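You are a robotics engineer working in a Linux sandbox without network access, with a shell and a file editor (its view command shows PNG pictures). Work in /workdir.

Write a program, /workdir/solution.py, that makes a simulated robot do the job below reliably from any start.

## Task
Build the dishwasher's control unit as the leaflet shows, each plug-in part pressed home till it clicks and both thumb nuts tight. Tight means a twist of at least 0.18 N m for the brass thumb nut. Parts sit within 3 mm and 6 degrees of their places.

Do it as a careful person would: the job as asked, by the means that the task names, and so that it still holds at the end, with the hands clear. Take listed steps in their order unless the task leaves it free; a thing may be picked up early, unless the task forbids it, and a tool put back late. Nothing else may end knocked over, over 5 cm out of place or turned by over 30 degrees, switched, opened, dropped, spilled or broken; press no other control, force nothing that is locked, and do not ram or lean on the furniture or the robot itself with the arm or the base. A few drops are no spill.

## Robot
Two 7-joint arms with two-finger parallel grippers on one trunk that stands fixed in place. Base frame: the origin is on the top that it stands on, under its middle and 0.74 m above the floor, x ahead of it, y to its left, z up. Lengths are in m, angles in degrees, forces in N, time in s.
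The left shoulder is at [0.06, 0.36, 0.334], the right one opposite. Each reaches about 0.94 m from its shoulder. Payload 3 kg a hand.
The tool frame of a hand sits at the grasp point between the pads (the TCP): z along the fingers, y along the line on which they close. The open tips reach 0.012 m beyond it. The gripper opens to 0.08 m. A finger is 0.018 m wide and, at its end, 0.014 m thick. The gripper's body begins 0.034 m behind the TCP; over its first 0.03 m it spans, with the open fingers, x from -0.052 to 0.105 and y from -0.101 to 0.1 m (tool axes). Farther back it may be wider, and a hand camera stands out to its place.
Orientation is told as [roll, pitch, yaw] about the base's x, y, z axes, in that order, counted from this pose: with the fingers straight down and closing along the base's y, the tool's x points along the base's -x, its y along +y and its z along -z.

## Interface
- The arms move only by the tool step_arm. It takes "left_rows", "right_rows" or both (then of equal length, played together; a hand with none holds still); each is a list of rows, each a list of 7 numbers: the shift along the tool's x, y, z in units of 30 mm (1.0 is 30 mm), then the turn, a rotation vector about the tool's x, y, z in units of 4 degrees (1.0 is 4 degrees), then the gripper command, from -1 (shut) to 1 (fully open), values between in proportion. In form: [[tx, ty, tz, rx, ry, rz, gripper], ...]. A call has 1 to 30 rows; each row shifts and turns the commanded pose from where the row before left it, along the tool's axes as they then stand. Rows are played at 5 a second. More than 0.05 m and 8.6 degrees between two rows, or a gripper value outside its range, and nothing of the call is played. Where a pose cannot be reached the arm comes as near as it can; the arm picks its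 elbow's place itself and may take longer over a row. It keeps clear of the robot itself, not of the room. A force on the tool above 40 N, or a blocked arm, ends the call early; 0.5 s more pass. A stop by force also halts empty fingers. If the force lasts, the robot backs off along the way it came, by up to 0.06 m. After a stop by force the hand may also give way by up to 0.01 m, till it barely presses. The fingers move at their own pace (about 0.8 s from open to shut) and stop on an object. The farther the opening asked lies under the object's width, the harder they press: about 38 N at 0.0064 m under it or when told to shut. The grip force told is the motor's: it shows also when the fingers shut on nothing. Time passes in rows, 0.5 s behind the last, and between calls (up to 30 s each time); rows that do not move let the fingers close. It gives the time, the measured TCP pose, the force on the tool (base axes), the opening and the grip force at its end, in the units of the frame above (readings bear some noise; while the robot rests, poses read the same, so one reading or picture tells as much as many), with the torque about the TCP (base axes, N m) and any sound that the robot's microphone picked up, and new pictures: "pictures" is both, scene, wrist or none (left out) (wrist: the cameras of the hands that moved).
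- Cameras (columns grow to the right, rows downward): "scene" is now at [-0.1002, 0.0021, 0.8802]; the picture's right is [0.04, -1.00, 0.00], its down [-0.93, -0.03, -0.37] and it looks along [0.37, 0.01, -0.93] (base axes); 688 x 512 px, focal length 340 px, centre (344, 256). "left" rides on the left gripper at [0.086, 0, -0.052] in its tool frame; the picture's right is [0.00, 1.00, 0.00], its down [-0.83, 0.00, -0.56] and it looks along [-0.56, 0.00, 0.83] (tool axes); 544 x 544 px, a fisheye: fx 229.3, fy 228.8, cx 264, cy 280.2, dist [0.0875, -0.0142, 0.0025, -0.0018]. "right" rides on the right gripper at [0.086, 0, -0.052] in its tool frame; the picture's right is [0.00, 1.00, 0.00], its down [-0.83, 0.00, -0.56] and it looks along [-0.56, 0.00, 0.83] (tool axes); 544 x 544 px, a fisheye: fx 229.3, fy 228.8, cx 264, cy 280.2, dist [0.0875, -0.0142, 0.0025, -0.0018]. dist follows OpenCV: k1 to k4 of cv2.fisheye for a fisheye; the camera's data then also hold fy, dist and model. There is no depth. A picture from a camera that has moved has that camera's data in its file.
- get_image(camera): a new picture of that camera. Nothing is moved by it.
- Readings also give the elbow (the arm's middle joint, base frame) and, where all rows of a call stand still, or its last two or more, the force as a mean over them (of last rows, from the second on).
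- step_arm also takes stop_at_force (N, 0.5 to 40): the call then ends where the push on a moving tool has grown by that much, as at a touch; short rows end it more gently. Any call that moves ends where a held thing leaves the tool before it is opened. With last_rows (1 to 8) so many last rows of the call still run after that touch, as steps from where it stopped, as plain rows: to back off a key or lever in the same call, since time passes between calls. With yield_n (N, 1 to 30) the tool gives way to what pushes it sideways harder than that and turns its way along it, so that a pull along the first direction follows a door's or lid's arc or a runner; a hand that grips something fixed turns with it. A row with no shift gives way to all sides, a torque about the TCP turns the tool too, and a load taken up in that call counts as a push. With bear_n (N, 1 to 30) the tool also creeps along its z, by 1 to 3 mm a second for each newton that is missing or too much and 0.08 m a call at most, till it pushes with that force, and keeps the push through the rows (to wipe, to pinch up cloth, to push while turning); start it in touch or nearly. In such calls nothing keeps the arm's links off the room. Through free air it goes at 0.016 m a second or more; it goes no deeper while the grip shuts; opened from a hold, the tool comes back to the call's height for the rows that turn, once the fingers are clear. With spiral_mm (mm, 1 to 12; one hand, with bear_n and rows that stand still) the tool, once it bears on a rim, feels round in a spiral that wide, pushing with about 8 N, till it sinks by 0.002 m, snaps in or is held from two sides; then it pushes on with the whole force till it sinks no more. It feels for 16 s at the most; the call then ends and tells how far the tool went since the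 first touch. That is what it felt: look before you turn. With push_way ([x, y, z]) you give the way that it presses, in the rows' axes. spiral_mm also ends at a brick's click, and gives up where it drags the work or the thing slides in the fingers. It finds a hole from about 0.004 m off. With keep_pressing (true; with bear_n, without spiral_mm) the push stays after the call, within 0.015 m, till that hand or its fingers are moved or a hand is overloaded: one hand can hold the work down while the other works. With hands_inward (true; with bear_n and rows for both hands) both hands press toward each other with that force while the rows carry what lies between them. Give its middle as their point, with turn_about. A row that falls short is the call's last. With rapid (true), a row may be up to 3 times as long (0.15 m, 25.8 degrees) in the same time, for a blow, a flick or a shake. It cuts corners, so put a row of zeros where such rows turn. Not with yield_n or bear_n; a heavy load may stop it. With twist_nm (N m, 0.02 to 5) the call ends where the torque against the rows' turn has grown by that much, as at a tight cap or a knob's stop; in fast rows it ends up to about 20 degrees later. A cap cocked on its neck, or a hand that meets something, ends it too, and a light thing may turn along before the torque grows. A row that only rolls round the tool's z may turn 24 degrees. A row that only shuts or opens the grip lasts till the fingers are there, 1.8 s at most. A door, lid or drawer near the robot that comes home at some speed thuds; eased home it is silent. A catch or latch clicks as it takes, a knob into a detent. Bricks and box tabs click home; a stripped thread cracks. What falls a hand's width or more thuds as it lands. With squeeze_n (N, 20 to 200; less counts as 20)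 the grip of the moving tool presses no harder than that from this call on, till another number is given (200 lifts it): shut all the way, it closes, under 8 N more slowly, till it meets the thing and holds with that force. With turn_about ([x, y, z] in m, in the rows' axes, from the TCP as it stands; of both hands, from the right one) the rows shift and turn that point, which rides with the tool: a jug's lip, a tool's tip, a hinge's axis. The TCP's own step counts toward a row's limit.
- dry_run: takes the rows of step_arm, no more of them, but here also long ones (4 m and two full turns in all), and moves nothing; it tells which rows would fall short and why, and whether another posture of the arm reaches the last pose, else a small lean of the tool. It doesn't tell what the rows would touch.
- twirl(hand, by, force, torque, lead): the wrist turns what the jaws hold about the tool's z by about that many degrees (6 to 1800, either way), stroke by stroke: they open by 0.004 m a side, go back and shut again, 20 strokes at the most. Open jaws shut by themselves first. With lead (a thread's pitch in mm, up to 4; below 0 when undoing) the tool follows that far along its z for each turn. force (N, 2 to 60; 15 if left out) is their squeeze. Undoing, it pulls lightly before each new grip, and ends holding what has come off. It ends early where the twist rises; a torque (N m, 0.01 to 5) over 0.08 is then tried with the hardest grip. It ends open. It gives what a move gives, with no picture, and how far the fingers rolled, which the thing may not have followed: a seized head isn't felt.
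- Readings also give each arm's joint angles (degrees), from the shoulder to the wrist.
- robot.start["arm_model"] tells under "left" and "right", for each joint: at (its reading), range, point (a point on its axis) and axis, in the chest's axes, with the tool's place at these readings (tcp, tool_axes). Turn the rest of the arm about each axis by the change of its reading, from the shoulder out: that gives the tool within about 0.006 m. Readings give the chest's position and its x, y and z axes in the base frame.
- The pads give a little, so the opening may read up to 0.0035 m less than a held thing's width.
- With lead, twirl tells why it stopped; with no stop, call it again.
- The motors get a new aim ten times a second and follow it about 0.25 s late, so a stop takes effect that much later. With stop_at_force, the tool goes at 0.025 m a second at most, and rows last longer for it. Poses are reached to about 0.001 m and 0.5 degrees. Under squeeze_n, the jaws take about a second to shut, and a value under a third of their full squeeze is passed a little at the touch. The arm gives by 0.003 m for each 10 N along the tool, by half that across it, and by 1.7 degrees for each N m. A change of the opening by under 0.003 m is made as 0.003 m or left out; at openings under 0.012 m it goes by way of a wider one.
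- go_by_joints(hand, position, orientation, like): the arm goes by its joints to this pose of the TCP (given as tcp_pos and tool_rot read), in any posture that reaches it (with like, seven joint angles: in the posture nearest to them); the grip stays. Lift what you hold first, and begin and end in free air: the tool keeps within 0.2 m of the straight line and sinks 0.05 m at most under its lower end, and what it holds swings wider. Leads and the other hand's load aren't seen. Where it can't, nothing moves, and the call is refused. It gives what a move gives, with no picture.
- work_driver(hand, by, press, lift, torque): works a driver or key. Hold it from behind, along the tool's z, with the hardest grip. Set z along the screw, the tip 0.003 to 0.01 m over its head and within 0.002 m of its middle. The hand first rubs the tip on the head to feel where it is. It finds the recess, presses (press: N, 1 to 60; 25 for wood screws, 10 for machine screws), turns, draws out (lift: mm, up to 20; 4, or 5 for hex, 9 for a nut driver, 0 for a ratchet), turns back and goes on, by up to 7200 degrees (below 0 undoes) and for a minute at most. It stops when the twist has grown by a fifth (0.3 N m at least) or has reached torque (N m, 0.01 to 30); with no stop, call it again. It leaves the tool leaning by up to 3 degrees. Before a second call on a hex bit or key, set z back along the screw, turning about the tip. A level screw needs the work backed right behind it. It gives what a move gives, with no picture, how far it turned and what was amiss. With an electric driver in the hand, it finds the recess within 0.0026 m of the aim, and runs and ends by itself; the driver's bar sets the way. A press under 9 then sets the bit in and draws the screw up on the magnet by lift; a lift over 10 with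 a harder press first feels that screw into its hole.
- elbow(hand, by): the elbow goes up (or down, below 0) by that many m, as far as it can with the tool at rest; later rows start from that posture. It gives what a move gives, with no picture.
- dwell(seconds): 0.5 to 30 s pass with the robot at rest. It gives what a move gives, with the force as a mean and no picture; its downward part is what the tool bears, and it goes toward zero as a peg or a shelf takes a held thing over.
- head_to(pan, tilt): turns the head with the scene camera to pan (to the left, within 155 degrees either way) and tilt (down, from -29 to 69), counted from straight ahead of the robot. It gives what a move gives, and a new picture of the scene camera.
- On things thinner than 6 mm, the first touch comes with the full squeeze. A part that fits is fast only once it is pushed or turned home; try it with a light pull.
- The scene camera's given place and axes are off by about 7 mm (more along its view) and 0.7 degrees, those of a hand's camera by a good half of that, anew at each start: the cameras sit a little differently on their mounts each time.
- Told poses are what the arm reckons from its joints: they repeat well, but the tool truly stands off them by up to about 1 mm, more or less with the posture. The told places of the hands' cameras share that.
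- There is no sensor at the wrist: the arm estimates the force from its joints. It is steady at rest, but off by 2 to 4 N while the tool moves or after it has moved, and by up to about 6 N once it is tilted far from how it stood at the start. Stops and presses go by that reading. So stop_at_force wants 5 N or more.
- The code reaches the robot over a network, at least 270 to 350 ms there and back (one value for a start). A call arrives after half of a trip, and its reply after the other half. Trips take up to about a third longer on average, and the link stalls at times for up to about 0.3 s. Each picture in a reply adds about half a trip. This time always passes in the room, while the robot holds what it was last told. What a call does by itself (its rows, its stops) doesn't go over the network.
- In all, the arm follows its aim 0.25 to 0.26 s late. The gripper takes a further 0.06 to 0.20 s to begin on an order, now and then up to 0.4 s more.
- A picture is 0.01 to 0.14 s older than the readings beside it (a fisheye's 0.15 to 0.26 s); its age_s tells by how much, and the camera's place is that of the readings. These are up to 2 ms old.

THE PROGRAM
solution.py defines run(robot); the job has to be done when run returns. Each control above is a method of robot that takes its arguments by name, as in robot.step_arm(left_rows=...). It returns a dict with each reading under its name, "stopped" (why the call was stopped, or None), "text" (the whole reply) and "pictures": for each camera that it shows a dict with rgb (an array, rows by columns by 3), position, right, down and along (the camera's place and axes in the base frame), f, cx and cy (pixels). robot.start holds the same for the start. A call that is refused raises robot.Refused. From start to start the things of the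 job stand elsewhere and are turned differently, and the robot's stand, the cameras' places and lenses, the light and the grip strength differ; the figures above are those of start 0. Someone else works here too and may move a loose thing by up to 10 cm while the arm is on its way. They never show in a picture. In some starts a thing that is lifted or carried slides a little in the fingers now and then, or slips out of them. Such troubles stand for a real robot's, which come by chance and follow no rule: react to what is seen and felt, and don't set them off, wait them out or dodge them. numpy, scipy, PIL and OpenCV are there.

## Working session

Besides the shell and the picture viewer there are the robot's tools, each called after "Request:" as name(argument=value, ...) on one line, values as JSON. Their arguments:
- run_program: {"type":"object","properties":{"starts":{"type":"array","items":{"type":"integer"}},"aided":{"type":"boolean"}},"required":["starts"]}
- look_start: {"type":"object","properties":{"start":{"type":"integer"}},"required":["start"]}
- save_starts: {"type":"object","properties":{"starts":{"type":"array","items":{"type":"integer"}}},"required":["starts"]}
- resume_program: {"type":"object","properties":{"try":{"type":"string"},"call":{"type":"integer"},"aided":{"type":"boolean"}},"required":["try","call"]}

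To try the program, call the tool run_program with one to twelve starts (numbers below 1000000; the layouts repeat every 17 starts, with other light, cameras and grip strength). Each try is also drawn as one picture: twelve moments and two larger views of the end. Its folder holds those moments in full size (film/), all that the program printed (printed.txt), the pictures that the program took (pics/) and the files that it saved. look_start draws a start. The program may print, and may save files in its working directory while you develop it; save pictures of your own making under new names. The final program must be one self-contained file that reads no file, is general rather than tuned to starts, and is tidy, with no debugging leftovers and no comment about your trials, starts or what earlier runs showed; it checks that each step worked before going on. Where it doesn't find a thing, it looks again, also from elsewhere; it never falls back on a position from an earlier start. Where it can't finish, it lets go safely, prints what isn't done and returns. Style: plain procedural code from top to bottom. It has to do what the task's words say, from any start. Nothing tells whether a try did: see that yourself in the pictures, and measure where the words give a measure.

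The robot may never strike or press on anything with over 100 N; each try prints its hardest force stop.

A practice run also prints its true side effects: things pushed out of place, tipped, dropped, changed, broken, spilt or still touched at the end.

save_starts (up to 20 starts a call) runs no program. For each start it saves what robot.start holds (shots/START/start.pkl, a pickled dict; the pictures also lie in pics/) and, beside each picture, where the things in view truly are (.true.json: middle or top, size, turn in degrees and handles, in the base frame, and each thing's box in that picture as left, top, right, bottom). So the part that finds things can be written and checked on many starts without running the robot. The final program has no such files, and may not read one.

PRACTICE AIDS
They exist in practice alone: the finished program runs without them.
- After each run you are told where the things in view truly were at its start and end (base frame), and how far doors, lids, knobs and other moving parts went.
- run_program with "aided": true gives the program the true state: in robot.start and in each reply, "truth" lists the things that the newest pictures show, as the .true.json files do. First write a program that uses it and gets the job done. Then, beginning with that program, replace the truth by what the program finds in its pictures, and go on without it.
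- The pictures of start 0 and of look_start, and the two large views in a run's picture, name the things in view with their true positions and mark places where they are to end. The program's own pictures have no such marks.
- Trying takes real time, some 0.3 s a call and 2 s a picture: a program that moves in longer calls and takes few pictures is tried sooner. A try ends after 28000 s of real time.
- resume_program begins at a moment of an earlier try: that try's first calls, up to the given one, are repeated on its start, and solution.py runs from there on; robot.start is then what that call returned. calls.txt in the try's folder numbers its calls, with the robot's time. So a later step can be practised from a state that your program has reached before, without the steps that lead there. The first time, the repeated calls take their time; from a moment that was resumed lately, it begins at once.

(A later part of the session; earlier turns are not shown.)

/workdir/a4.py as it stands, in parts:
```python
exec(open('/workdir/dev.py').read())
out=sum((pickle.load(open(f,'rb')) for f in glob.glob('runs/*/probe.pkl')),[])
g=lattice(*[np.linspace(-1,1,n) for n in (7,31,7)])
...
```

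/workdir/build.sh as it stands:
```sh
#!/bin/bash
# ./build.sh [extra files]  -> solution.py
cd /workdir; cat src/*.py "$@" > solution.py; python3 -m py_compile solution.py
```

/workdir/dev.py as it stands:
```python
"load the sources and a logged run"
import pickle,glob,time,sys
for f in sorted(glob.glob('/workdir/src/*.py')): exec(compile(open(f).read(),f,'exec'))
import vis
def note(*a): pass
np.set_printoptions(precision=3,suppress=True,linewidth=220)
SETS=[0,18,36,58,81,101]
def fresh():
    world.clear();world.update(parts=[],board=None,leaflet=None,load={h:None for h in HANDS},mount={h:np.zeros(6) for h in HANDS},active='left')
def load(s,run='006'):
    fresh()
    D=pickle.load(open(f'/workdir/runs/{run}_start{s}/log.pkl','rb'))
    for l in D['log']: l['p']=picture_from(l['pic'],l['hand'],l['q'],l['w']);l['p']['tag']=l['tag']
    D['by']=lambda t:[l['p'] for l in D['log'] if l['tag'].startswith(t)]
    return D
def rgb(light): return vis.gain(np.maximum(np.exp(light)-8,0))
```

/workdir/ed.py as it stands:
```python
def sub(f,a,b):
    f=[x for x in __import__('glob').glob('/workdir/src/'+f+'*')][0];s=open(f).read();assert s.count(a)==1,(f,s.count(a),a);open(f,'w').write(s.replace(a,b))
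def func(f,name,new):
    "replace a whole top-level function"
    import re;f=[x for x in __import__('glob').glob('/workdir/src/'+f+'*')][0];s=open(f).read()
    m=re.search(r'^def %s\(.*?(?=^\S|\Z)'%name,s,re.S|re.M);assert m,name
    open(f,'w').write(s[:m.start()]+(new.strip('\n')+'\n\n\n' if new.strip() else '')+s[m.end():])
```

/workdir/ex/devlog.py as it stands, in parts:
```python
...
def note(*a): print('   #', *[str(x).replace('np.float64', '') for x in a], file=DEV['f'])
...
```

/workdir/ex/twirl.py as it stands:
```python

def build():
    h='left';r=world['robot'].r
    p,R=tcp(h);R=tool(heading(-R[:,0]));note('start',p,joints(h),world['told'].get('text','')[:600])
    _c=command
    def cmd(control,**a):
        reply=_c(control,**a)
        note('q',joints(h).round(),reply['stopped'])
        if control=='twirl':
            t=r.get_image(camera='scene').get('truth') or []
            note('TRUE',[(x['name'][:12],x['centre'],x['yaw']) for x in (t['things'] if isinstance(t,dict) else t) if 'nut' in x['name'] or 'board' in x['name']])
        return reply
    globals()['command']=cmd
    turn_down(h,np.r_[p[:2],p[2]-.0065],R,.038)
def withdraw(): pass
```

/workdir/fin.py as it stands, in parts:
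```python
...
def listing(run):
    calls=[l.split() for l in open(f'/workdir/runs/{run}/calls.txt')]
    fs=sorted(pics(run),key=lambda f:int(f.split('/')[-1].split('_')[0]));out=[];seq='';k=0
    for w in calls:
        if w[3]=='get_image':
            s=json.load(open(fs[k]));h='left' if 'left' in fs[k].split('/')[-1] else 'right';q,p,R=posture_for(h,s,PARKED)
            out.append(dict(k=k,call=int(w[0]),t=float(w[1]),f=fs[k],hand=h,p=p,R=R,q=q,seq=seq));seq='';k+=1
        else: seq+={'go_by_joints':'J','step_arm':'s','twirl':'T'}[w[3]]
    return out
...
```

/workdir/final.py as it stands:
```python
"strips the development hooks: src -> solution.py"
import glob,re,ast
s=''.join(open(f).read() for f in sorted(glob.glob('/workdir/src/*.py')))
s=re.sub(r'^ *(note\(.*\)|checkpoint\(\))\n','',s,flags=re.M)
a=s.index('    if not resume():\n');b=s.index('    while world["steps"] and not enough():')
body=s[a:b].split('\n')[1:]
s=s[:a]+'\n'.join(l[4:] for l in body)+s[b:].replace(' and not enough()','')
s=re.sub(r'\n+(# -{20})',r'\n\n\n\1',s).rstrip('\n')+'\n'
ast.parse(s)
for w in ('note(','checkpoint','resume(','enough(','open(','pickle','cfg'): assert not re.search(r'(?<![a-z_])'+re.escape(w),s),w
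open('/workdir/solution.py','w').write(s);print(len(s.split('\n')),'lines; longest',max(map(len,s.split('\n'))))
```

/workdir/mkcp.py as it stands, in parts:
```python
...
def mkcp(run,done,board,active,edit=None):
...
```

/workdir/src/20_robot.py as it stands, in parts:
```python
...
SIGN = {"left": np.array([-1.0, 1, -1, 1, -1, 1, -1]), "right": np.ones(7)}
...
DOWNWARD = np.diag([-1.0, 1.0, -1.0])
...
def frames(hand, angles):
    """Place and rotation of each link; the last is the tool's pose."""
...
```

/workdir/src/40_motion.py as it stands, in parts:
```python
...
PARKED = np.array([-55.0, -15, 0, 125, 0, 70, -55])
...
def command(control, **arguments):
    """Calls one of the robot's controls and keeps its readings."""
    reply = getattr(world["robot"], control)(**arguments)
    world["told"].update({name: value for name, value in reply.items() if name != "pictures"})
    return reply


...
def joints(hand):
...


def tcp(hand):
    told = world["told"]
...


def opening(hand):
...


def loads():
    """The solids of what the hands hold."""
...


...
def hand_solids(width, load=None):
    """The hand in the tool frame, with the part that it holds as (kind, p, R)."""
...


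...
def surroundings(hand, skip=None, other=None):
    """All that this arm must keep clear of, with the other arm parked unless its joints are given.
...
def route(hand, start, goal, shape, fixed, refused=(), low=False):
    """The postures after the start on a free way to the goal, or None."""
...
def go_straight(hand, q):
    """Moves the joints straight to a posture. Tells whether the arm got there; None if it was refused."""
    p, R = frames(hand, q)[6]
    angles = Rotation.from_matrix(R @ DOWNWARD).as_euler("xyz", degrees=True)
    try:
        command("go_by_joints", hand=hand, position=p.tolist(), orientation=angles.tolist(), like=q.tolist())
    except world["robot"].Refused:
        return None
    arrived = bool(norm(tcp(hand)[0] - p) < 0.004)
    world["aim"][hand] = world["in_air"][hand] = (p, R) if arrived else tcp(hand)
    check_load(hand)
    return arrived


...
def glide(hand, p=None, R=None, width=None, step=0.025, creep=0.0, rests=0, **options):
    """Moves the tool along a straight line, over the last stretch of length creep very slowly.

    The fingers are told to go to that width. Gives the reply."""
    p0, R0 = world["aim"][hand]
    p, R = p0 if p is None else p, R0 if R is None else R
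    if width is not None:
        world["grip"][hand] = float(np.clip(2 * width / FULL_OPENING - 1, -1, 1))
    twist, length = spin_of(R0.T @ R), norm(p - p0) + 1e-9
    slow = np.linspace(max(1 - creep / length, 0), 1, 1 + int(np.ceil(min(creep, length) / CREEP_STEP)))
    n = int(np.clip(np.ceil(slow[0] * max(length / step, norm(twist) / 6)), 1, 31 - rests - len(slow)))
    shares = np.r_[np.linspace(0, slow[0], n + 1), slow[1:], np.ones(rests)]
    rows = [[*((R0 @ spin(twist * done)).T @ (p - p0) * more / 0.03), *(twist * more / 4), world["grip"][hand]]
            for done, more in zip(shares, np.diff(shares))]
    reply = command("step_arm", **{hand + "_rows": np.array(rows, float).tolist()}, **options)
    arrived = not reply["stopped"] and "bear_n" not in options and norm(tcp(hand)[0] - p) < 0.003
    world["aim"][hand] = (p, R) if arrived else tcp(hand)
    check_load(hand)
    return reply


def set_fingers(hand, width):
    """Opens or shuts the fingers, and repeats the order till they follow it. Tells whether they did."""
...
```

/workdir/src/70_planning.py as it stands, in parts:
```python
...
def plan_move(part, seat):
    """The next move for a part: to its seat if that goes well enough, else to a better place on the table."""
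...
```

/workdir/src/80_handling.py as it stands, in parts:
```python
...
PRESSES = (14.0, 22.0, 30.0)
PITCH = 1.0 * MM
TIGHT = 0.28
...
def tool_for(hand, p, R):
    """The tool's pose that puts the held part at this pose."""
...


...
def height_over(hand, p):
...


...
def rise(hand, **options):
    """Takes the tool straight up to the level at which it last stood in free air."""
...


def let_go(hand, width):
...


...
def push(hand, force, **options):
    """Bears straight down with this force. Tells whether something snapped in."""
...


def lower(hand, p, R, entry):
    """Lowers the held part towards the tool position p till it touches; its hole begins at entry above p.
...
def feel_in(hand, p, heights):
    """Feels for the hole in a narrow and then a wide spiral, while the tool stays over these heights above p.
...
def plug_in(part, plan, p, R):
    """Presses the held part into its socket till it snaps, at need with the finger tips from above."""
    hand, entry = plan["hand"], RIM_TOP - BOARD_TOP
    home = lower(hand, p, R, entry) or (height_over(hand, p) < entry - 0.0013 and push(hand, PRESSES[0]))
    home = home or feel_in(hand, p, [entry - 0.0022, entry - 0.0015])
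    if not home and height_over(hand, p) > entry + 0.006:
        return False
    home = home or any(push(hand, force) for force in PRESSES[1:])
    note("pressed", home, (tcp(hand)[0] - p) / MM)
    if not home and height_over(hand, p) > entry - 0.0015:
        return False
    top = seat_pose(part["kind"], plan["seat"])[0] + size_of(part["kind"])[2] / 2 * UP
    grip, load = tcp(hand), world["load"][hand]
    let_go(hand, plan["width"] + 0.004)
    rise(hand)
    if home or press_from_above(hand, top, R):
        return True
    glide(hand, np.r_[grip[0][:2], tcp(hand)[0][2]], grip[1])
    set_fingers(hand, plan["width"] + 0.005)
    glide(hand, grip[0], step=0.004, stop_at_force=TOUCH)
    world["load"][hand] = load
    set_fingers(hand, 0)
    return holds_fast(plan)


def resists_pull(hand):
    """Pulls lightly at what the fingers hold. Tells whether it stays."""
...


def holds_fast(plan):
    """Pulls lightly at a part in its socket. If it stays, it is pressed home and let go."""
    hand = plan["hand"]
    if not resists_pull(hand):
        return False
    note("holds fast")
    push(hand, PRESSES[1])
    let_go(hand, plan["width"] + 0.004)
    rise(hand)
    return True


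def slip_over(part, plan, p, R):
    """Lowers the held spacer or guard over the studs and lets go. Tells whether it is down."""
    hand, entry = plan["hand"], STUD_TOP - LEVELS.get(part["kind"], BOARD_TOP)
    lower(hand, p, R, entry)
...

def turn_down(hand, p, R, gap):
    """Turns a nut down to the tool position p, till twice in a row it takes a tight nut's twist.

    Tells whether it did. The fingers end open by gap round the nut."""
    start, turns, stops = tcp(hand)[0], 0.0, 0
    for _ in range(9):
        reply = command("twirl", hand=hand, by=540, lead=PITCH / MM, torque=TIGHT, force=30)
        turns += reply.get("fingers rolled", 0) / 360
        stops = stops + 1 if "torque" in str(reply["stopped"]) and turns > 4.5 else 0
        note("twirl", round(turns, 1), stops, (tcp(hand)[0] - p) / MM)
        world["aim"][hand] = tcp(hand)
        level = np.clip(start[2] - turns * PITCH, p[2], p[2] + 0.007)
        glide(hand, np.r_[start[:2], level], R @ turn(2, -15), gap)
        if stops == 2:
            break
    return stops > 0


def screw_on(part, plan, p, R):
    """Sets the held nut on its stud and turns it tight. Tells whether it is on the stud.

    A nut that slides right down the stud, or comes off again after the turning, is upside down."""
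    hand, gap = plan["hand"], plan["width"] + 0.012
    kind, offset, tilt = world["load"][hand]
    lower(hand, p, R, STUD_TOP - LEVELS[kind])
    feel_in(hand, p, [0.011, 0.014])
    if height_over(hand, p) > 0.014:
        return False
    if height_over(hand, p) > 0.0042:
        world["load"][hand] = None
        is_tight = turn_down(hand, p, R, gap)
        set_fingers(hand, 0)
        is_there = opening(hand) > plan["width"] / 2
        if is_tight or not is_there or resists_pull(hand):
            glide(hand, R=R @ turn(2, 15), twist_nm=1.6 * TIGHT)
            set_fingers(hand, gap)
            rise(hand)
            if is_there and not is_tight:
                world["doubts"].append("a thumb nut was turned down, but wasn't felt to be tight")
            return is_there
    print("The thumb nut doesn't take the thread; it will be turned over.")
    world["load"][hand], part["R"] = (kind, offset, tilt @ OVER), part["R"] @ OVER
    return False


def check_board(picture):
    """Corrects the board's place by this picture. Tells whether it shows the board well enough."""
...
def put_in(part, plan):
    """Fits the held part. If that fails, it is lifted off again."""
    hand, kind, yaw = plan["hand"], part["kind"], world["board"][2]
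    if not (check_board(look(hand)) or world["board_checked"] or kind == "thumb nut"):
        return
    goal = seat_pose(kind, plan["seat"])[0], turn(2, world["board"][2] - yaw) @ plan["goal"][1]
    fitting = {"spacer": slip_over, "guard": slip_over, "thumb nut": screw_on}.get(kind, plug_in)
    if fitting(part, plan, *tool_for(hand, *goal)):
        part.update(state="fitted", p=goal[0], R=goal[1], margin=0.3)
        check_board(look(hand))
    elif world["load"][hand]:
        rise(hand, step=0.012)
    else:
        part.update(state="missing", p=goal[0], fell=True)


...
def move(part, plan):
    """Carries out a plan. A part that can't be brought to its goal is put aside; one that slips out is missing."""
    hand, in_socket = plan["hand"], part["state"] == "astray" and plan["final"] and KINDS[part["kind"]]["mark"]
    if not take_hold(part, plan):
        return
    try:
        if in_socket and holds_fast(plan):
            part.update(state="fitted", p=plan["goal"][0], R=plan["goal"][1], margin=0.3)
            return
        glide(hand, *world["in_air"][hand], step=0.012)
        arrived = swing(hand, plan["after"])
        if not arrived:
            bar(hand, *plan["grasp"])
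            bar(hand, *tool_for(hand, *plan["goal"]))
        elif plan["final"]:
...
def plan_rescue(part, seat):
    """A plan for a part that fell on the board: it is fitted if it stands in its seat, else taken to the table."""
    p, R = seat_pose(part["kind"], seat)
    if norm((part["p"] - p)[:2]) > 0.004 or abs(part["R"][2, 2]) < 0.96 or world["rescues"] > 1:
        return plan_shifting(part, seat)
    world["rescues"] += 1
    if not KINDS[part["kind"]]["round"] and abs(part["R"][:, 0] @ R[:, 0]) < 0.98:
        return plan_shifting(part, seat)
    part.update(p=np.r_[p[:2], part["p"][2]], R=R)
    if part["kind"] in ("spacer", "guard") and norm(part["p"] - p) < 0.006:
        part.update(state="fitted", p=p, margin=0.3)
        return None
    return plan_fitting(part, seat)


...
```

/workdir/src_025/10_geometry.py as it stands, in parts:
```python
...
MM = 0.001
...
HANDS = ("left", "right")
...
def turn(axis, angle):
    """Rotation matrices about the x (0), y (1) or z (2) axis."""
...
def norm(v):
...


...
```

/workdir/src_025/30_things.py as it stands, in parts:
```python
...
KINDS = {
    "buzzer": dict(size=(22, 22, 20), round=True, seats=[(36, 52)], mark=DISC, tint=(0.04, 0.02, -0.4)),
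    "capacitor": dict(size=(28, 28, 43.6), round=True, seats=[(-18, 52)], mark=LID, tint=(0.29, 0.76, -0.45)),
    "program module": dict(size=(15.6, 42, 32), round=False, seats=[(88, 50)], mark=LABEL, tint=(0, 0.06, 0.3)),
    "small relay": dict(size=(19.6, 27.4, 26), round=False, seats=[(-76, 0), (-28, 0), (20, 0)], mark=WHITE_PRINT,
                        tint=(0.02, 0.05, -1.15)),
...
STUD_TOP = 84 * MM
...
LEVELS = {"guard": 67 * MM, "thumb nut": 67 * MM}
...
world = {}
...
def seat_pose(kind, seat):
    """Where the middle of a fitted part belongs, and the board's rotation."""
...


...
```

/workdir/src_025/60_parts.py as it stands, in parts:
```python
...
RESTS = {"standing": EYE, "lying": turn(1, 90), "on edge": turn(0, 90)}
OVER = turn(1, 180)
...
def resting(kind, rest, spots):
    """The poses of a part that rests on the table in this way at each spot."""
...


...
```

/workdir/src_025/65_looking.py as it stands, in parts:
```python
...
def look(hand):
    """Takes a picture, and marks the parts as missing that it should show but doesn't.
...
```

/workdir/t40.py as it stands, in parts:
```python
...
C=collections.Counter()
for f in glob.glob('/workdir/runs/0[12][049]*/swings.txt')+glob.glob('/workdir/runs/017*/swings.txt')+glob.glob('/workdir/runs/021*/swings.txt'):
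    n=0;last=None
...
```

```bash
cd /workdir; export OMP_NUM_THREADS=1; cat > a5.py <<'E'
exec(open('/workdir/dev.py').read())
import json,re
rows=[]
for run in glob.glob('runs/019_*')+glob.glob('runs/017_*'):
    T={int(l.split()[0]):float(l.split()[1]) for l in open(run+'/calls.txt')}
    N={int(l.split()[0]):l.split()[3] for l in open(run+'/calls.txt')}
    S=[json.loads(l) for l in open(run+'/swings.txt')]
    if any(not s[2] for s in S): S=S[:[s[2] for s in S].index(0)]
    for c,h,ok,q0,like,q1,qo,w in S:
        if N.get(c)=='go_by_joints' and N.get(c-1) in('go_by_joints','step_arm'):
            q=np.linspace(q0,q1,20);p=frames(h,q)[6][0];rows.append((abs(np.subtract(q1,q0)).max(),norm(np.diff(p,axis=0)).sum(),T[c]-T[c-1]))
rows=np.array(rows);print(len(rows))
for a,b in ((0,5),(5,10),(10,20),(20,30),(30,45),(45,60),(60,90),(90,130),(130,200)):
    r=rows[(rows[:,0]>a)&(rows[:,0]<=b)]
    if len(r): print(a,b,len(r),'dq %.0f path %.2f t min %.2f med %.2f'%(np.median(r[:,0]),np.median(r[:,1]),np.percentile(r[:,2],10),np.median(r[:,2])),'corr path',np.polyfit(r[:,1],r[:,2],1).round(2))
E
python3 a5.py; grep -h -B2 -A0 "# lost" runs/01[79]*/log.txt runs/014*/log.txt runs/010*/log.txt | grep -v '^--' | cut -c1-110 | awk 'NR%3!=1' | head -60
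```

```text
889
0 5 9 dq 5 path 0.07 t min 1.10 med 1.90 corr path [9.79 1.11]
5 10 21 dq 7 path 0.05 t min 1.20 med 1.30 corr path [0.37 1.23]
10 20 75 dq 14 path 0.14 t min 1.34 med 1.50 corr path [2.16 1.32]
20 30 79 dq 24 path 0.20 t min 1.60 med 1.80 corr path [1.51 1.67]
30 45 148 dq 39 path 0.35 t min 1.90 med 2.30 corr path [1.35 1.84]
45 60 277 dq 51 path 0.50 t min 2.40 med 2.90 corr path [1.2  2.28]
60 90 183 dq 70 path 0.52 t min 2.70 med 3.00 corr path [0.74 2.8 ]
90 130 46 dq 97 path 0.44 t min 3.20 med 3.60 corr path [0.99 3.35]
130 200 45 dq 175 path 0.16 t min 4.42 med 5.40 corr path [0.46 5.17]
89 204s step_ r (8, -1.0) stop_a=6 p 276.2,209.4,45.7 r 0.1,-0.1,47.1 F 1,1,-2 T -0.06,0.15,0.01 w 0.0  
   # lost [0.276 0.21  0.033]
129 289s go_by l   p 328.9,-244.0,115.5 r 1.2,0.0,146.2 F 1,-1,-0 T 0.00,0.04,-0.07 w 0.0 STOP: stopped (left 
   # lost [ 0.329 -0.245  0.096]
150 336s go_by r   p 497.7,-285.3,204.3 r -0.6,-6.9,163.8 F -1,-1,-0 T 0.16,0.01,0.01 w 0.0 STOP: stopped (rig
   # lost [ 0.491 -0.283  0.201]
726 1781s go_by r   p 404.9,-272.3,90.8 r 0.1,-30.5,84.2 F -0,-2,-3 T 0.29,0.16,-0.18 w 0.0 STOP: stopped (rig
   # lost [ 0.406 -0.265  0.081]
963 2322s go_by r   p 474.2,-283.4,190.1 r 0.2,14.9,37.3 F 0,-1,0 T 0.32,0.03,-0.15 w 0.0 STOP: stopped (right
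   # lost [ 0.473 -0.285  0.177]
1015 2434s go_by l   p 306.4,-287.9,118.1 r 0.3,37.9,31.1 F -2,-1,-2 T -0.04,-0.19,-0.25 w 0.0 STOP: stopped (
   # lost [ 0.299 -0.292  0.107]
1155 2777s step_ l (6, -1.0)  p 344.1,33.4,87.3 r 0.0,0.0,45.5 F -2,-0,2 T 0.00,-0.30,-0.22 w 7.8 STOP: stoppe
   # lost [0.344 0.033 0.078]
1266 3572s go_by l   p 318.9,-147.4,135.0 r 0.0,-0.2,-148.3 F -2,-1,-1 T 0.12,-0.45,-0.03 w 0.0 STOP: stopped 
   # lost [ 0.319 -0.147  0.126]
1309 3654s step_ l (6, -1.0)  p 328.2,-145.6,131.4 r 0.1,-0.2,148.1 F -2,1,-0 T -0.04,-0.36,-0.18 w 0.0 STOP: 
   # lost [ 0.328 -0.146  0.121]
1353 3741s go_by l   p 388.4,-152.3,126.1 r -0.1,0.4,-53.5 F -0,3,-2 T -0.17,-0.29,0.05 w 0.0 STOP: stopped (l
   # lost [ 0.388 -0.152  0.115]
114 255s step_ l (6, -1.0)  p 412.0,-401.0,74.0 r 0.1,55.0,149.7 F -2,4,-1 T -0.24,-0.15,-0.19 w 0.0 STOP: sto
   # lost [ 0.413 -0.402  0.067]
292 652s step_ r (6, -1.0)  p 293.5,-257.2,86.1 r 0.2,55.1,-59.4 F 0,-3,0 T 0.19,-0.11,-0.28 w 0.0 STOP: stopp
   # lost [ 0.291 -0.252  0.075]
261 572s step_ r (6, -1.0)  p 438.4,-198.8,81.8 r 0.2,37.9,119.2 F -0,-2,-1 T 0.02,-0.16,-0.17 w 0.0 STOP: sto
   # lost [ 0.44  -0.202  0.069]
392 868s step_ l (6, -1.0)  p 460.3,379.4,87.3 r -0.1,-0.1,-35.2 F -0,0,0 T -0.16,-0.09,-0.05 w 0.0 STOP: stop
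   # lost [0.453 0.385 0.08 ]
416 921s go_by l   p 415.5,313.2,87.8 r 0.1,54.8,89.9 F 2,2,-2 T -0.31,0.32,-0.01 w 0.0 STOP: stopped (left ha
   # lost [0.415 0.3   0.081]
269 582s go_by r   p 366.2,205.7,275.4 r 6.7,-4.7,22.8 F -0,0,1 T -0.14,0.07,0.09 w 0.0 STOP: stopped (right h
   # lost [0.368 0.208 0.262]
498 1087s step_ l (3, -1.0) stop_a=7.0 p 298.6,-294.7,52.5 r 0.1,55.0,30.1 F 2,0,-4 T -0.18,0.21,0.20 w 0.0 ST
   # lost [ 0.29  -0.3    0.044]
133 284s step_ l (6, -1.0)  p 475.6,207.4,80.6 r 0.2,-0.1,-5.5 F 1,0,-2 T -0.03,0.25,0.23 w 14.6 STOP: stopped
   # lost [0.476 0.207 0.073]
197 422s go_by l   p 246.8,-118.2,106.2 r -0.1,0.2,-171.5 F 0,-0,-1 T 0.06,0.15,0.19 w 0.0 STOP: stopped (left
   # lost [ 0.247 -0.118  0.093]
629 1359s go_by r   p 417.1,274.3,266.1 r -19.1,10.6,-175.8 F 1,-3,0 T 0.35,0.17,0.19 w 0.0 STOP: stopped (rig
   # lost [0.421 0.282 0.246]
209 483s go_by r   p 206.3,113.2,81.0 r -0.1,12.1,-176.8 F 0,-2,1 T 0.29,0.28,0.08 w 0.0 STOP: stopped (right 
   # lost [0.207 0.113 0.073]
671 1564s go_by r   p 467.7,-101.3,80.0 r 0.0,0.0,67.0 F 1,-0,-2 T 0.01,0.19,0.13 w 0.0 STOP: stopped (right h
   # lost [ 0.468 -0.101  0.072]
143 290s step_ r (6, -1.0)  p 341.6,-152.1,70.1 r -0.1,-0.2,-45.0 F -1,-0,2 T -0.09,-0.05,-0.16 w 0.0 STOP: st
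   # lost [ 0.341 -0.152  0.055]
   # pressed True [-0.401 -0.706 16.9  ]
   # lost [0.226 0.038 0.051]
139 293s step_ l (6, -1.0)  p 536.8,389.3,59.6 r -0.1,-31.8,-65.8 F 1,-2,-2 T -0.12,-0.14,-0.13 w 9.6 STOP: st
   # lost [0.54  0.383 0.05 ]
   # down [ 0.157 -0.296 17.8  ]
   # lost [0.315 0.301 0.044]
```

```bash
cd /workdir; export OMP_NUM_THREADS=1; cat > a6.py <<'E'
exec(open('/workdir/mkcp.py').read().split("if __name__")[0])
mkcp('025_start39',10,(.305,.081,-89),'left')
part=[p for p in world['parts'] if p['kind']=='white jumper'][0];seat=world['steps'][0][1]
world['told'].update({h+'_joint angles':list(PARKED) for h in HANDS})
for yaw in (150,330):
  for rest in ('lying',):
    (p,),(R,)=resting('white jumper',RESTS[rest],np.array([[.33,-.135,yaw]]));part.update(p=p,R=R,top_known=True)
    pl=plan_move(part,seat);h=pl['hand'];print(h,pl['final'],pl['cost'],pl['goal'][0],Rotation.from_matrix(pl['grasp'][1]@DOWNWARD).as_euler('xyz',degrees=True).round())
    ch=route(h,pl['before'],pl['after'],hand_solids(pl['width'],pl['load']),surroundings(h,part),(),True);q=[pl['before']]+ch
    for a,b in zip(q,q[1:]): print(abs(a-b).max().round(),(frames(h,np.linspace(a,b,6))[6][0]*1000).round().astype(int).tolist())
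E
python3 a6.py
```

```text
left False 1.1247430511348568 [ 0.33  -0.135  0.007] [  0.   0. -30.]
180.0 [[330, -135, 80], [330, -135, 80], [330, -135, 80], [330, -135, 80], [330, -135, 80], [330, -135, 80]]
left False 3.4197731817244854 [ 0.19  -0.15   0.011] [  0. -35. 150.]
124.0 [[338, -139, 82], [319, -142, 90], [301, -145, 98], [282, -147, 106], [263, -148, 115], [245, -150, 124]]
62.0 [[245, -150, 124], [236, -151, 116], [227, -152, 108], [217, -153, 100], [208, -154, 92], [199, -155, 85]]
```

```bash
cd /workdir; export OMP_NUM_THREADS=1; cat > a7.py <<'E'
import glob,re,numpy as np
for f in sorted(glob.glob('runs/019*/log.txt')+glob.glob('runs/018*/log.txt')+glob.glob('runs/02[134]*/log.txt')):
    L=open(f).read().split('\n');out=[];prev=None
    for l in L:
        m=re.search(r' p ([-\d.,]+) r ([-\d.,]+)',l)
        if not m: continue
        p=np.array(m[1].split(','),float);r=float(m[2].split(',')[2])
        if ' twirl ' in l and prev is not None:
            out.append('%s%.0f/%.0f%s'%(l.split()[3] if ' twirl ' not in prevl2 else '',np.hypot(*(p-prev[0])[:2]),(r-prev[1]+180)%360-180,'T' if 'STOP' in l else ''));prevl2=l
        elif 'go_by' in l: prevl2=''
        prev=(p,r)
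    if out: print(f[5:16],' '.join(out))
E
sed -i 's/^for f in/prevl2=""\nfor f in/' a7.py; python3 a7.py
```

```text
018_start21 r1/-90 0/-1 0/-0 1/0 1/0 1/63T l3/179 3/180 3/180 2/180 2/-180 1/-14T
018_start50 l1/-60 1/-0 1/-60 1/-60 1/-60 1/9T r1/179 1/179 2/180 1/-180 1/-145T
018_start53 r1/-81 1/-1 2/-60 2/-60 1/-60 3/23T r1/-111 0/-0 0/-0 0/-0 1/0 1/-97T
019_start22 r2/-0 1/-0 2/-0 2/0 1/-26T 1/-30T l2/-180 3/179 3/180 5/180 3/-174T 2/-4T
019_start27 r1/-1 1/-0 1/-0 0/-0 1/-28T 0/148T r2/0 2/-0 2/-0 2/-1 1/164T 1/165T
019_start28 r0/180 0/180 0/180 1/180 1/177T 0/175T l0/180 2/179 1/179 3/179 0/-21T 1/-27T
019_start57 r1/-0 0/-1 0/0 1/0 0/-1T 0/-2T r0/-1 1/-1 1/-1 1/-1 1/7T 0/-73T
019_start67 l1/180 2/180 2/180 1/-180 0/-12T 1/-15T r1/180 1/180 1/179 1/180 2/-22T 2/-25T
021_start41 r0/-0 0/0 0/-0 0/-0 1/-15T 0/-16T l1/180 1/180 2/180 3/180 1/-30T 1/-106T
021_start47 l2/-1 2/-0 8/180 2/180 2/-13T 1/-6T
023_start32 r1/-0 1/-1 1/-1 1/-0 1/-27T 1/5T
024_start32 r1/-1 1/-0 0/-0 0/0 1/-2T 0/-5T
```

```bash
cd /workdir; export OMP_NUM_THREADS=1; cat > fix7.py <<'E'
from ed import *
func('80','holds_fast','''
def holds_fast(plan):
    """Pulls lightly at a part in its seat. If it stays, it is pressed home or turned tight, and let go."""
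    hand = plan["hand"]
    if not resists_pull(hand):
        return False
    note("holds fast")
    if world["load"][hand][0] == "thumb nut":
        p, R = tcp(hand)
        return tighten(plan, np.r_[p[:2], tool_for(hand, *plan["goal"])[0][2]], R, 0)
    push(hand, PRESSES[1])
    let_go(hand, plan["width"] + 0.004)
    rise(hand)
    return True
''')
func('80','turn_down','''
def turn_down(hand, p, R, gap, least_turns):
    """Turns a nut down to the tool position p, till twice in a row it takes a tight nut's twist. Tells whether it did.

    After each spell the fingers open by gap, and the wrist rolls back the way it came. It returns to where it began,
    unless it has drifted so far that the board must have come along."""
    start, wrist, turns, stops = tcp(hand)[0], joints(hand)[6], 0.0, 0
    for _ in range(9):
        reply = command("twirl", hand=hand, by=540, lead=PITCH / MM, torque=TIGHT, force=30)
        turns += reply.get("fingers rolled", 0) / 360
        stops = stops + 1 if "torque" in str(reply["stopped"]) and turns >= least_turns else 0
        note("twirl", round(turns, 1), stops, (tcp(hand)[0] - p) / MM)
        world["aim"][hand] = tcp(hand)
        drift = (tcp(hand)[0] - start) * [1, 1, 0]
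        start = start + drift * max(1 - 0.003 / (norm(drift) + 1e-9), 0)
        rolled = (joints(hand)[6] - wrist) * SIGN[hand][6]
        if abs(rolled) > 100:
            glide(hand, R=tcp(hand)[1] @ turn(2, -rolled / 2), width=gap)
        level = np.clip(start[2] - turns * PITCH, p[2], p[2] + 0.007)
        glide(hand, np.r_[start[:2], level], R @ turn(2, -15), gap)
        if stops == 2:
            break
    return stops > 0


def tighten(plan, p, R, least_turns):
    """Turns the held nut tight on its stud and lets go. Tells whether it did; if the nut comes off, it is kept."""
    hand, gap = plan["hand"], plan["width"] + 0.012
    load, world["load"][hand] = world["load"][hand], None
    is_tight = turn_down(hand, p, R, gap, least_turns)
    set_fingers(hand, 0)
    if opening(hand) < plan["width"] / 2:
        world["load"][hand], world["board_doubted"] = load, True
        raise Dropped
    if not is_tight and not resists_pull(hand):
        world["load"][hand] = load
        return False
    glide(hand, R=R @ turn(2, 15), twist_nm=1.6 * TIGHT)
    set_fingers(hand, gap)
    rise(hand)
    if not is_tight:
        world["doubts"].append("a thumb nut was turned down, but wasn't felt to be tight")
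    return True
''')
func('80','screw_on','''
def screw_on(part, plan, p, R):
    """Sets the held nut on its stud and turns it tight. Tells whether it is on the stud.

    A nut that slides right down the stud, or comes off again after the turning, is upside down."""
    hand = plan["hand"]
    kind, offset, tilt = world["load"][hand]
    lower(hand, p, R, STUD_TOP - LEVELS[kind])
    feel_in(hand, p, [0.011, 0.014])
    if height_over(hand, p) > 0.014:
        return False
    if height_over(hand, p) > 0.0042 and tighten(plan, p, R, 4.5):
        return True
    print("The thumb nut doesn't take the thread; it will be turned over.")
    world["load"][hand], part["R"] = (kind, offset, tilt @ OVER), part["R"] @ OVER
    return False
''')
sub('80','''    hand, in_socket = plan["hand"], part["state"] == "astray" and plan["final"] and KINDS[part["kind"]]["mark"]
''','''    hand = plan["hand"]
    may_be_fast = part["state"] == "astray" and plan["final"] and part["kind"] not in ("spacer", "guard")
''')
sub('80','if in_socket and holds_fast(plan):','if may_be_fast and holds_fast(plan):')
sub('80','''    p, R = seat_pose(part["kind"], seat)
    if norm((part["p"] - p)[:2]) > 0.004 or''','''    (p, R), play = seat_pose(part["kind"], seat), 0.012 if part["kind"] == "thumb nut" else 0.004
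    if norm((part["p"] - p)[:2]) > play or''')
sub('80','''        part.update(state="fitted", p=goal[0], R=goal[1], margin=0.3)
        check_board(look(hand))
    elif world["load"][hand]:
        rise(hand, step=0.012)
    else:
        part.update(state="missing", p=goal[0], fell=True)
''','''        part.update(state="fitted", p=goal[0], R=goal[1], margin=0.3)
        if not check_board(look(hand)) and norm((tcp(hand)[0] - world["in_air"][hand][0])[:2]) > 0.005:
            world["board_doubted"] = True
    else:
        rise(hand, step=0.012)
''')
E
python3 fix7.py; grep -n "load\"\]\[hand\] = None\|let_go(" src/80_handling.py; cat src/62_astray.py; sed -n '/^def locate_board/,/^def calibrate/p' src/55_board.py
```

```text
40:def let_go(hand, width):
41:    world["load"][hand] = None
112:    let_go(hand, plan["width"] + 0.01)
178:    let_go(hand, plan["width"] + 0.004)
205:    let_go(hand, plan["width"] + 0.004)
217:    let_go(hand, plan["width"] + 0.006)
351:        world["load"][hand] = None
# ---------------------------------------------------------------- finding a part that fell on the board

CHANGE_STEP = 1.0 * MM
CHANGE_GRID = table_grid(((-0.25, 0.25), (-0.2, 0.2)), CHANGE_STEP, RIM_TOP)


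def change_map(kind, old, new):
    """Where a picture shows something of this kind's colour that the old one of the bare board didn't.

    Gives that (0 to 1) and whether it can be told, as an image in the level of the sockets' rims."""
    views, known = [], 1
    for picture, board, parts in ((old, *world["at_first"]), (new, world["board"], opaque_parts())):
        places = spread(board[None], CHANGE_GRID.reshape(-1, 3)).reshape(CHANGE_GRID.shape)
        views.append(blur(light(picture, project(picture, places)), 1.0) @ SPLIT.astype(np.float32))
        coarse = places[1::2, 1::2]
        free = ~hidden(camera(picture)[0], coarse.reshape(-1, 3), swollen(parts, 0.002))
        free = free.reshape(coarse.shape[:2]) & sees(picture, coarse)
        known = known * cv2.resize(free.astype(np.float32), places.shape[1::-1])
    before, after = views
    before += np.median((after - before)[known > 0.5], 0)
    change = np.min([norm((after - np.roll(before, shift, (0, 1))) * [1, 1, 0.6])
                     for shift in lattice([-1, 0, 1], [-1, 0, 1])], 0)
    table = (known > 0.5) & (abs(CHANGE_GRID[..., :2]) > [0.15, 0.09]).any(-1)
    alike = np.exp(-tint_miss(kind, after - np.median(after[table], 0)) ** 2 / 18)
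    return np.dstack([np.clip(change / 0.15 - 0.5, 0, 1) * alike * known, known]).astype(np.float32)


def newness(changes, points):
    """How far the pictures agree that something new is at these points."""
    p, R = flat_pose(world["board"])
    total = 0
    for picture, change in changes:
        eye = camera(picture)[0]
        level = eye + (points - eye) * (eye[2] - RIM_TOP) / np.maximum(eye[2] - points[..., 2:], 0.02)
        total = total + sample(change, ((level - p) @ R - CHANGE_GRID[0, 0])[..., 1::-1] / CHANGE_STEP)
    return total[..., 0] / (total[..., 1] + 1)


def stray_pose(kind, changes):
    """The pose of a part that lies anyhow on or against the board, and how well it fits the pictures."""
    inside = lattice(*[[-0.36, 0, 0.36]] * 3) * size_of(kind) * (0.8 if KINDS[kind]["round"] else 1)
    places = on_board(lattice(*(np.arange(*span, 0.004) for span in ((-0.17, 0.17), (-0.115, 0.115), (0.01, 0.11)))))
    places = places[~proved_empty(places)]
    places = places[np.argsort(-newness(changes, places))[:3000]]
    ball = lattice(*[[-1, 0, 1]] * 3) * 0.3 * size_of(kind).mean()
    middle = places[newness(changes, places[:, None] + ball).mean(1).argmax()]
    pictures = clearest([picture for picture, _ in changes], middle, 7)
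    others = np.r_[TABLE, part_solids(), placed(BOARD[[0, 2, 3]], *flat_pose(world["board"]))]

    def merit(p, R, blur_px):
        sums, lengths = np.sum([edge_evidence(kind, p, R, picture, blur_px) for picture in pictures], 0)
        points = p[:, None] + inside @ R.transpose(0, 2, 1)
        sunk = np.maximum(-distances(points.reshape(-1, 3), swollen(others, 0.002)).min(1), 0)
        return sums / (lengths + 5) + 2 * newness(changes, points).mean(1) - 800 * sunk.reshape(len(p), -1).mean(1)

    random = np.random.default_rng(1)
    p, R = middle + random.normal(size=(6000, 3)) * 0.004, Rotation.random(6000, random_state=1).as_matrix()
    R[:1500] = turn(2, random.uniform(0, 360, 1500)) @ np.tile(list(RESTS.values()), (500, 1, 1))
    for scatter, kept, blur_px in ((1, 60, 2.5), (0.6, 30, 2), (0.4, 20, 1.5), (0.25, 10, 1), (0.12, 5, 1), (0, 1, 1)):
        merits = in_batches(lambda *pose: merit(*pose, blur_px), 400, p, R)
        best = np.argsort(-merits)[:kept]
        noise = random.normal(size=(2, 2400, 3)) * scatter * (np.arange(2400) >= kept)[:, None]
        p, R = np.resize(p[best], (2400, 3)) + 0.003 * noise[0], spin(10 * noise[1]) @ np.resize(R[best], (2400, 3, 3))
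    return p[0], R[0], merits.max(), newness(changes, p[0] + inside @ R[0].T).mean()


def locate_board(picture, spot, reach=0.005):
    """The board's spot as this one picture shows it near the given one, or None."""
    fewest, yaw = 6 if reach < 0.006 else 10, spot[2]
    for slack in (0.002, 0.0012):
        _, k, pixels = find_dots(picture, spot, reach, slack)
        if len(k) < fewest:
            return None

        def misses(x):
            return np.r_[(project(picture, spread(x[None] * [MM, MM, 1], DOTS[k])[0]) - pixels).ravel(), x[2] - yaw]

        result = least_squares(misses, spot / [MM, MM, 1], loss="cauchy", f_scale=0.7)
        spot, reach = result.x * [MM, MM, 1], 0.001
    good = (norm(result.fun[:-1].reshape(-1, 2)) < 1.3).sum()
    return spot if good >= max(fewest, 0.55 * len(k)) else None


def find_leaflet(pictures):
    """Where the leaflet stands: its white margin has to be brighter than what lies just outside."""
    length, width = LEAFLET_SIZE
    along, across = np.linspace(0.08, 0.92, 7), np.linspace(-0.44, 0.44, 8)

    def margin(gap):
        flat = [(a * length, s * (width / 2 + gap)) for a in along for s in (-1, 1)]
        flat += [(x, a * width) for a in across for x in (-gap, length + gap)]
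        return np.c_[flat, np.zeros(len(flat))] @ turn(1, -LEAFLET_SLOPE).T

    def contrast(spots, gap):
        inner, outer, total = spread(spots, margin(-gap)), spread(spots, margin(gap)), 0
        front = apply(turn(2, spots[:, 2]) @ turn(1, -LEAFLET_SLOPE), UP)
        for picture in pictures:
            a, b = project(picture, inner), project(picture, outer)
            facing = np.einsum("ni,ni->n", camera(picture)[0] - spots * [1, 1, 0], front) > 0.05
            jump = np.clip(light(picture, a) - light(picture, b), -0.4, 0.4)[..., 1]
            total = total + facing * (jump * openness(picture, a) * openness(picture, b)).sum(1)
        return total

    ranges, bearings, yaws = lattice(np.arange(0.3, 0.7, 0.014), np.arange(-70, 70, 1.8), np.arange(-45, 46, 4.5)).T
    spots = np.c_[ranges * np.cos(np.radians(bearings)), ranges * np.sin(np.radians(bearings)), bearings + yaws]
    scores = in_batches(lambda batch: contrast(batch, 0.016), 1000, spots)
    rough = [best_of(lambda s: contrast(s, 0.007), spot, [0.006, 0.006, 2], 2)
             for spot in spots[np.argsort(-scores)[:12]]]
    spot, score = best_of(lambda s: contrast(s, 0.003), max(rough, key=lambda r: r[1])[0], [0.002, 0.002, 0.5], 2)
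    return spot if score > 15 else None
```

```bash
cd /workdir; sed -i 's/turn_down(h,np.r_\[p\[:2\],p\[2\]-.0065\],R,.038)/world["load"][h]=("thumb nut",np.zeros(3),EYE);note(tighten(dict(hand=h,width=.026),np.r_[p[:2],p[2]-.0065],R,4.5))/; s/note(.start.,p,joints(h).*$/world["in_air"][h]=(p+.03*UP,R)/' ex/twirl.py; ./build.sh ex/devlog.py ex/twirl.py
```

```text
(no output)
```

Request:
resume_program(try="025_start49", call=605, aided=true)

```text
start 49: the program ran to its end; ended at 1481 s after 25 calls; force stops 0; side effects: none; picture: runs/027_start49/film.png
truly, at the start (base frame, m): control board chassis middle [0.321, -0.001, 0.042], turned -89.0 degrees; spacer post middle [0.153, 0.199, 0.026], turned 119.0 degrees; spacer post middle [0.399, 0.403, 0.026], turned 140.0 degrees; splash guard middle [0.465, -0.02, 0.012], turned -89.0 degrees; small relay middle [0.306, 0.302, 0.01], turned -169.0 degrees; small relay middle [0.395, 0.188, 0.01], turned 70.0 degrees; small relay middle [0.273, 0.361, 0.01], turned 111.0 degrees; heater relay middle [0.176, 0.068, 0.016], turned 122.0 degrees; red fuse plug middle [0.35, -0.305, 0.007], turned -116.0 degrees; yellow fuse plug middle [0.16, -0.138, 0.007], turned 144.0 degrees; white jumper middle [0.204, -0.187, 0.008], turned -13.0 degrees; blue jumper middle [0.402, -0.239, 0.008], turned 71.0 degrees; program module middle [0.474, 0.287, 0.008], turned 179.0 degrees; capacitor can middle [0.128, -0.042, 0.014], turned -157.0 degrees; round buzzer middle [0.246, -0.332, 0.01], turned -157.0 degrees; brass thumb nut middle [0.315, -0.187, 0.007], turned -72.0 degrees
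truly, at the end (base frame, m): control board chassis middle [0.321, -0.001, 0.042], turned -89.0 degrees; spacer post middle [0.32, 0.125, 0.038], turned 104.0 degrees; spacer post middle [0.322, -0.126, 0.038], turned 97.0 degrees; splash guard middle [0.321, -0.001, 0.076], turned -89.0 degrees; small relay middle [0.32, 0.028, 0.026], turned 90.0 degrees; small relay middle [0.32, 0.075, 0.026], turned -89.0 degrees; small relay middle [0.321, -0.021, 0.026], turned -90.0 degrees; heater relay middle [0.322, -0.079, 0.028], turned 91.0 degrees; red fuse plug middle [0.27, 0.079, 0.025], turned 90.0 degrees; yellow fuse plug middle [0.271, 0.035, 0.025], turned 91.0 degrees; white jumper middle [0.271, -0.027, 0.028], turned 91.0 degrees; blue jumper middle [0.272, -0.075, 0.028], turned 91.0 degrees; program module middle [0.372, -0.088, 0.028], turned -90.0 degrees; capacitor can middle [0.373, 0.018, 0.034], turned -74.0 degrees; round buzzer middle [0.373, -0.036, 0.022], turned -53.0 degrees; brass thumb nut middle [0.32, 0.125, 0.074], turned -78.0 degrees
Not done: buzzer, capacitor, program module, small relay, small relay, small relay, heater relay, yellow fuse, red fuse, blue jumper, white jumper, spacer, spacer, guard, thumb nut, thumb nut
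t 1481.2 cpu 0
```

```bash
cd /workdir; sed "s/{'stops so far': '1, the hardest at 40 N'/{/; s/by=540 lead=1.0 torque=0.28 force=30//" runs/027_start49/log.txt | cut -c1-200
```

```text
1 1323s twirl l   p 319.9,125.6,88.4 r 0.1,0.3,-59.7 F 1,-1,1 T 0.00,-0.02,0.00 w 38.4  {, 'fingers rolled': 540.0, 'strokes': 5}
   # q [ 25.   1.  16. 165.  -2.  14. -16.] None
   # TRUE [('control boar', [0.321, -0.001, 0.042], -89.0), ('brass thumb ', [0.32, 0.125, 0.079], 120.0)]
   # twirl 1.5 0 [-0.7  1.7  5.5]
2 1325s step_ l (3, -0.05)  p 320.9,124.0,87.2 r -0.2,0.0,-44.3 F 1,-0,1 T -0.15,0.05,-0.12 w 38.4  {}
   # q [ 26.   2.  16. 164.  -1.  14.  -1.] None
3 1356s twirl l   p 319.8,125.1,85.3 r 0.1,-0.4,135.8 F 1,-1,2 T -0.03,0.08,0.02 w 39.1  {, 'fingers rolled': 540.0, 'strokes': 4}
   # q [  14.    2.   27.  164.   -4.   14. -180.] None
   # TRUE [('control boar', [0.321, -0.001, 0.042], -89.0), ('brass thumb ', [0.319, 0.125, 0.077], -60.0)]
   # twirl 3.0 0 [-0.8  1.2  2.4]
4 1360s step_ l (14, -0.05)  p 320.1,125.0,85.4 r -0.2,0.0,-142.8 F 2,-0,1 T 0.08,0.03,-0.02 w 39.1  {}
   # q [ 18.   2.  23. 164.  -4.  14. -98.] None
5 1364s step_ l (17, -0.05)  p 320.8,123.1,87.4 r 0.0,-0.1,-44.5 F 1,-1,0 T 0.07,0.00,-0.02 w 39.1  {}
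   # q [ 24.   2.  18. 164.  -2.  14.  -1.] None
6 1395s twirl l   p 319.4,125.2,86.2 r 0.0,0.0,135.6 F 2,-1,1 T 0.07,0.13,-0.05 w 39.1  {, 'fingers rolled': 540.0, 'strokes': 4}
   # q [  13.    2.   28.  165.   -4.   14. -180.] None
   # TRUE [('control boar', [0.321, -0.001, 0.042], -89.0), ('brass thumb ', [0.319, 0.125, 0.076], 120.0)]
   # twirl 4.5 0 [-1.2  1.3  3.3]
7 1399s step_ l (14, -0.05)  p 319.4,125.2,86.3 r -0.1,-0.1,-143.0 F 1,-1,2 T 0.01,-0.04,0.03 w 39.1  {}
   # q [ 17.   2.  24. 165.  -3.  14. -99.] None
8 1403s step_ l (17, -0.05)  p 320.6,123.5,85.0 r 0.1,0.1,-44.6 F 0,-1,1 T 0.04,-0.18,-0.14 w 39.1  {}
   # q [ 23.   2.  18. 164.  -4.  14.   0.] None
9 1435s twirl l   p 319.0,125.7,83.7 r -0.2,-0.2,135.3 F 2,-1,1 T 0.01,0.02,-0.03 w 39.1  {, 'fingers rolled': 540.0, 'strokes': 4}
   # q [   9.    3.   32.  165.   -7.   13. -177.] None
   # TRUE [('control boar', [0.321, -0.001, 0.042], -89.0), ('brass thumb ', [0.319, 0.125, 0.074], -60.0)]
   # twirl 6.0 0 [-1.6  1.8  0.8]
10 1439s step_ l (14, -0.05)  p 318.6,126.0,83.8 r -0.1,0.3,-144.0 F 2,-2,0 T 0.13,0.10,-0.10 w 39.1  {}
   # q [ 15.   2.  26. 165.  -6.  13. -98.] None
11 1443s step_ l (17, -0.05)  p 320.5,124.4,84.0 r 0.0,0.2,-44.3 F 2,-1,0 T -0.01,0.05,-0.02 w 39.1  {}
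   # q [ 22.   3.  19. 164.  -4.  14.   1.] None
12 1457s twirl l   p 320.4,124.0,83.7 r 0.0,0.3,-67.2 F 2,-1,1 T -0.08,0.09,0.03 w 39.3 STOP: the twist at the wrist rose to the torque asked for {, 'fingers rolled': 17.0, 'strokes': 2}
   # q [ 20.   3.  21. 164.  -5.  14. -22.] the twist at the wrist rose to the torque asked for
   # TRUE [('control boar', [0.321, -0.001, 0.042], -89.0), ('brass thumb ', [0.32, 0.125, 0.074], -67.0)]
   # twirl 6.0 1 [-0.2  0.1  0.8]
13 1459s step_ l (4, -0.05)  p 320.3,124.1,83.7 r 0.0,0.3,-44.1 F 1,-1,1 T 0.03,-0.03,-0.03 w 39.3  {}
   # q [ 22.   3.  19. 164.  -4.  14.   1.] None
14 1473s twirl l   p 320.4,124.5,83.5 r 0.0,-0.2,-71.4 F 2,-1,0 T 0.05,0.06,0.00 w 39.3 STOP: the twist at the wrist rose to the torque asked for {, 'fingers rolled': 22.0, 'strokes': 2}
   # q [ 20.   3.  21. 165.  -4.  13. -27.] the twist at the wrist rose to the torque asked for
   # TRUE [('control boar', [0.321, -0.001, 0.042], -89.0), ('brass thumb ', [0.32, 0.125, 0.074], -72.0)]
   # twirl 6.1 2 [-0.2  0.6  0.6]
15 1475s step_ l (5, -0.05)  p 320.4,124.6,83.5 r 0.0,-0.3,-44.2 F 2,-1,0 T -0.01,0.07,-0.01 w 39.3  {}
   # q [ 22.   3.  19. 165.  -4.  13.   1.] None
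16 1477s step_ l (1, -1.0)  p 320.6,124.8,83.5 r 0.0,-0.3,-44.2 F 2,0,0 T 0.23,-0.20,0.05 w 24.6  {}
   # q [ 22.   3.  19. 165.  -4.  13.   1.] None
17 1479s step_ l (5, -1.0) twist_=0.44800000000000006 p 320.1,123.7,83.6 r 0.0,-0.2,-74.3 F 0,-1,0 T -0.23,0.16,-0.05 w 24.2  {}
   # q [ 19.   3.  22. 164.  -4.  13. -29.] None
18 1480s step_ l (1, -0.05)  p 320.2,123.7,83.5 r 0.0,-0.2,-74.4 F 0,-0,0 T -0.10,-0.02,-0.01 w 38.2  {}
   # q [ 19.   3.  22. 164.  -4.  13. -29.] None
19 1481s step_ l (2, -0.05)  p 319.8,124.2,119.4 r 0.0,-0.2,-74.4 F 2,-1,1 T 0.07,0.02,-0.02 w 38.2  {}
   # q [ 21.  -6.  23. 165.   7.  21. -37.] None
   # True
```

```bash
cd /workdir; export OMP_NUM_THREADS=1; (timeout 170 python3 t5.py 0 5 > o1.txt 2>&1 &) ; timeout 170 python3 t5.py 16 2 > o2.txt 2>&1; sleep 5; cat o1.txt o2.txt | cut -c1-520; python3 final.py
```

```text
Traceback (most recent call last):
  File "/workdir/t5.py", line 34, in <module>
    h=pl['hand'];ok=travel(h,pl['before']);pt['state']='held';world['load'][h]=pl['load'];world['told'][h+'_grip_width']=pl['width']
                    ~~~~~~^^^^^^^^^^^^^^^^
  File "/workdir/src/40_motion.py", line 300, in travel
    return swing(hand, goal)
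  File "/workdir/src/40_motion.py", line 276, in swing
    arrived = go_straight(hand, q)
  File "/workdir/src/40_motion.py", line 229, in go_straight
    world["aim"][hand] = world["in_air"][hand] = (p, R) if arrived else tcp(hand)
                         ~~~~~^^^^^^^^^^
KeyError: 'in_air'
Traceback (most recent call last):
  File "/workdir/t5.py", line 32, in <module>
    pl=plan_move(pt,seat)
  File "/workdir/src/70_planning.py", line 272, in plan_move
    staged = plan_staging(part, seat, 2)
  File "/workdir/src/70_planning.py", line 217, in plan_staging
    goals, found = table_goals(part, seat, whim), []
                   ~~~~~~~~~~~^^^^^^^^^^^^^^^^^^
  File "/workdir/src/70_planning.py", line 205, in table_goals
    costs = costs[i] / (1 + whim) + whim * world["random"].random(len(i))
                                           ~~~~~^^^^^^^^^^
KeyError: 'random'
2235 lines; longest 120
```

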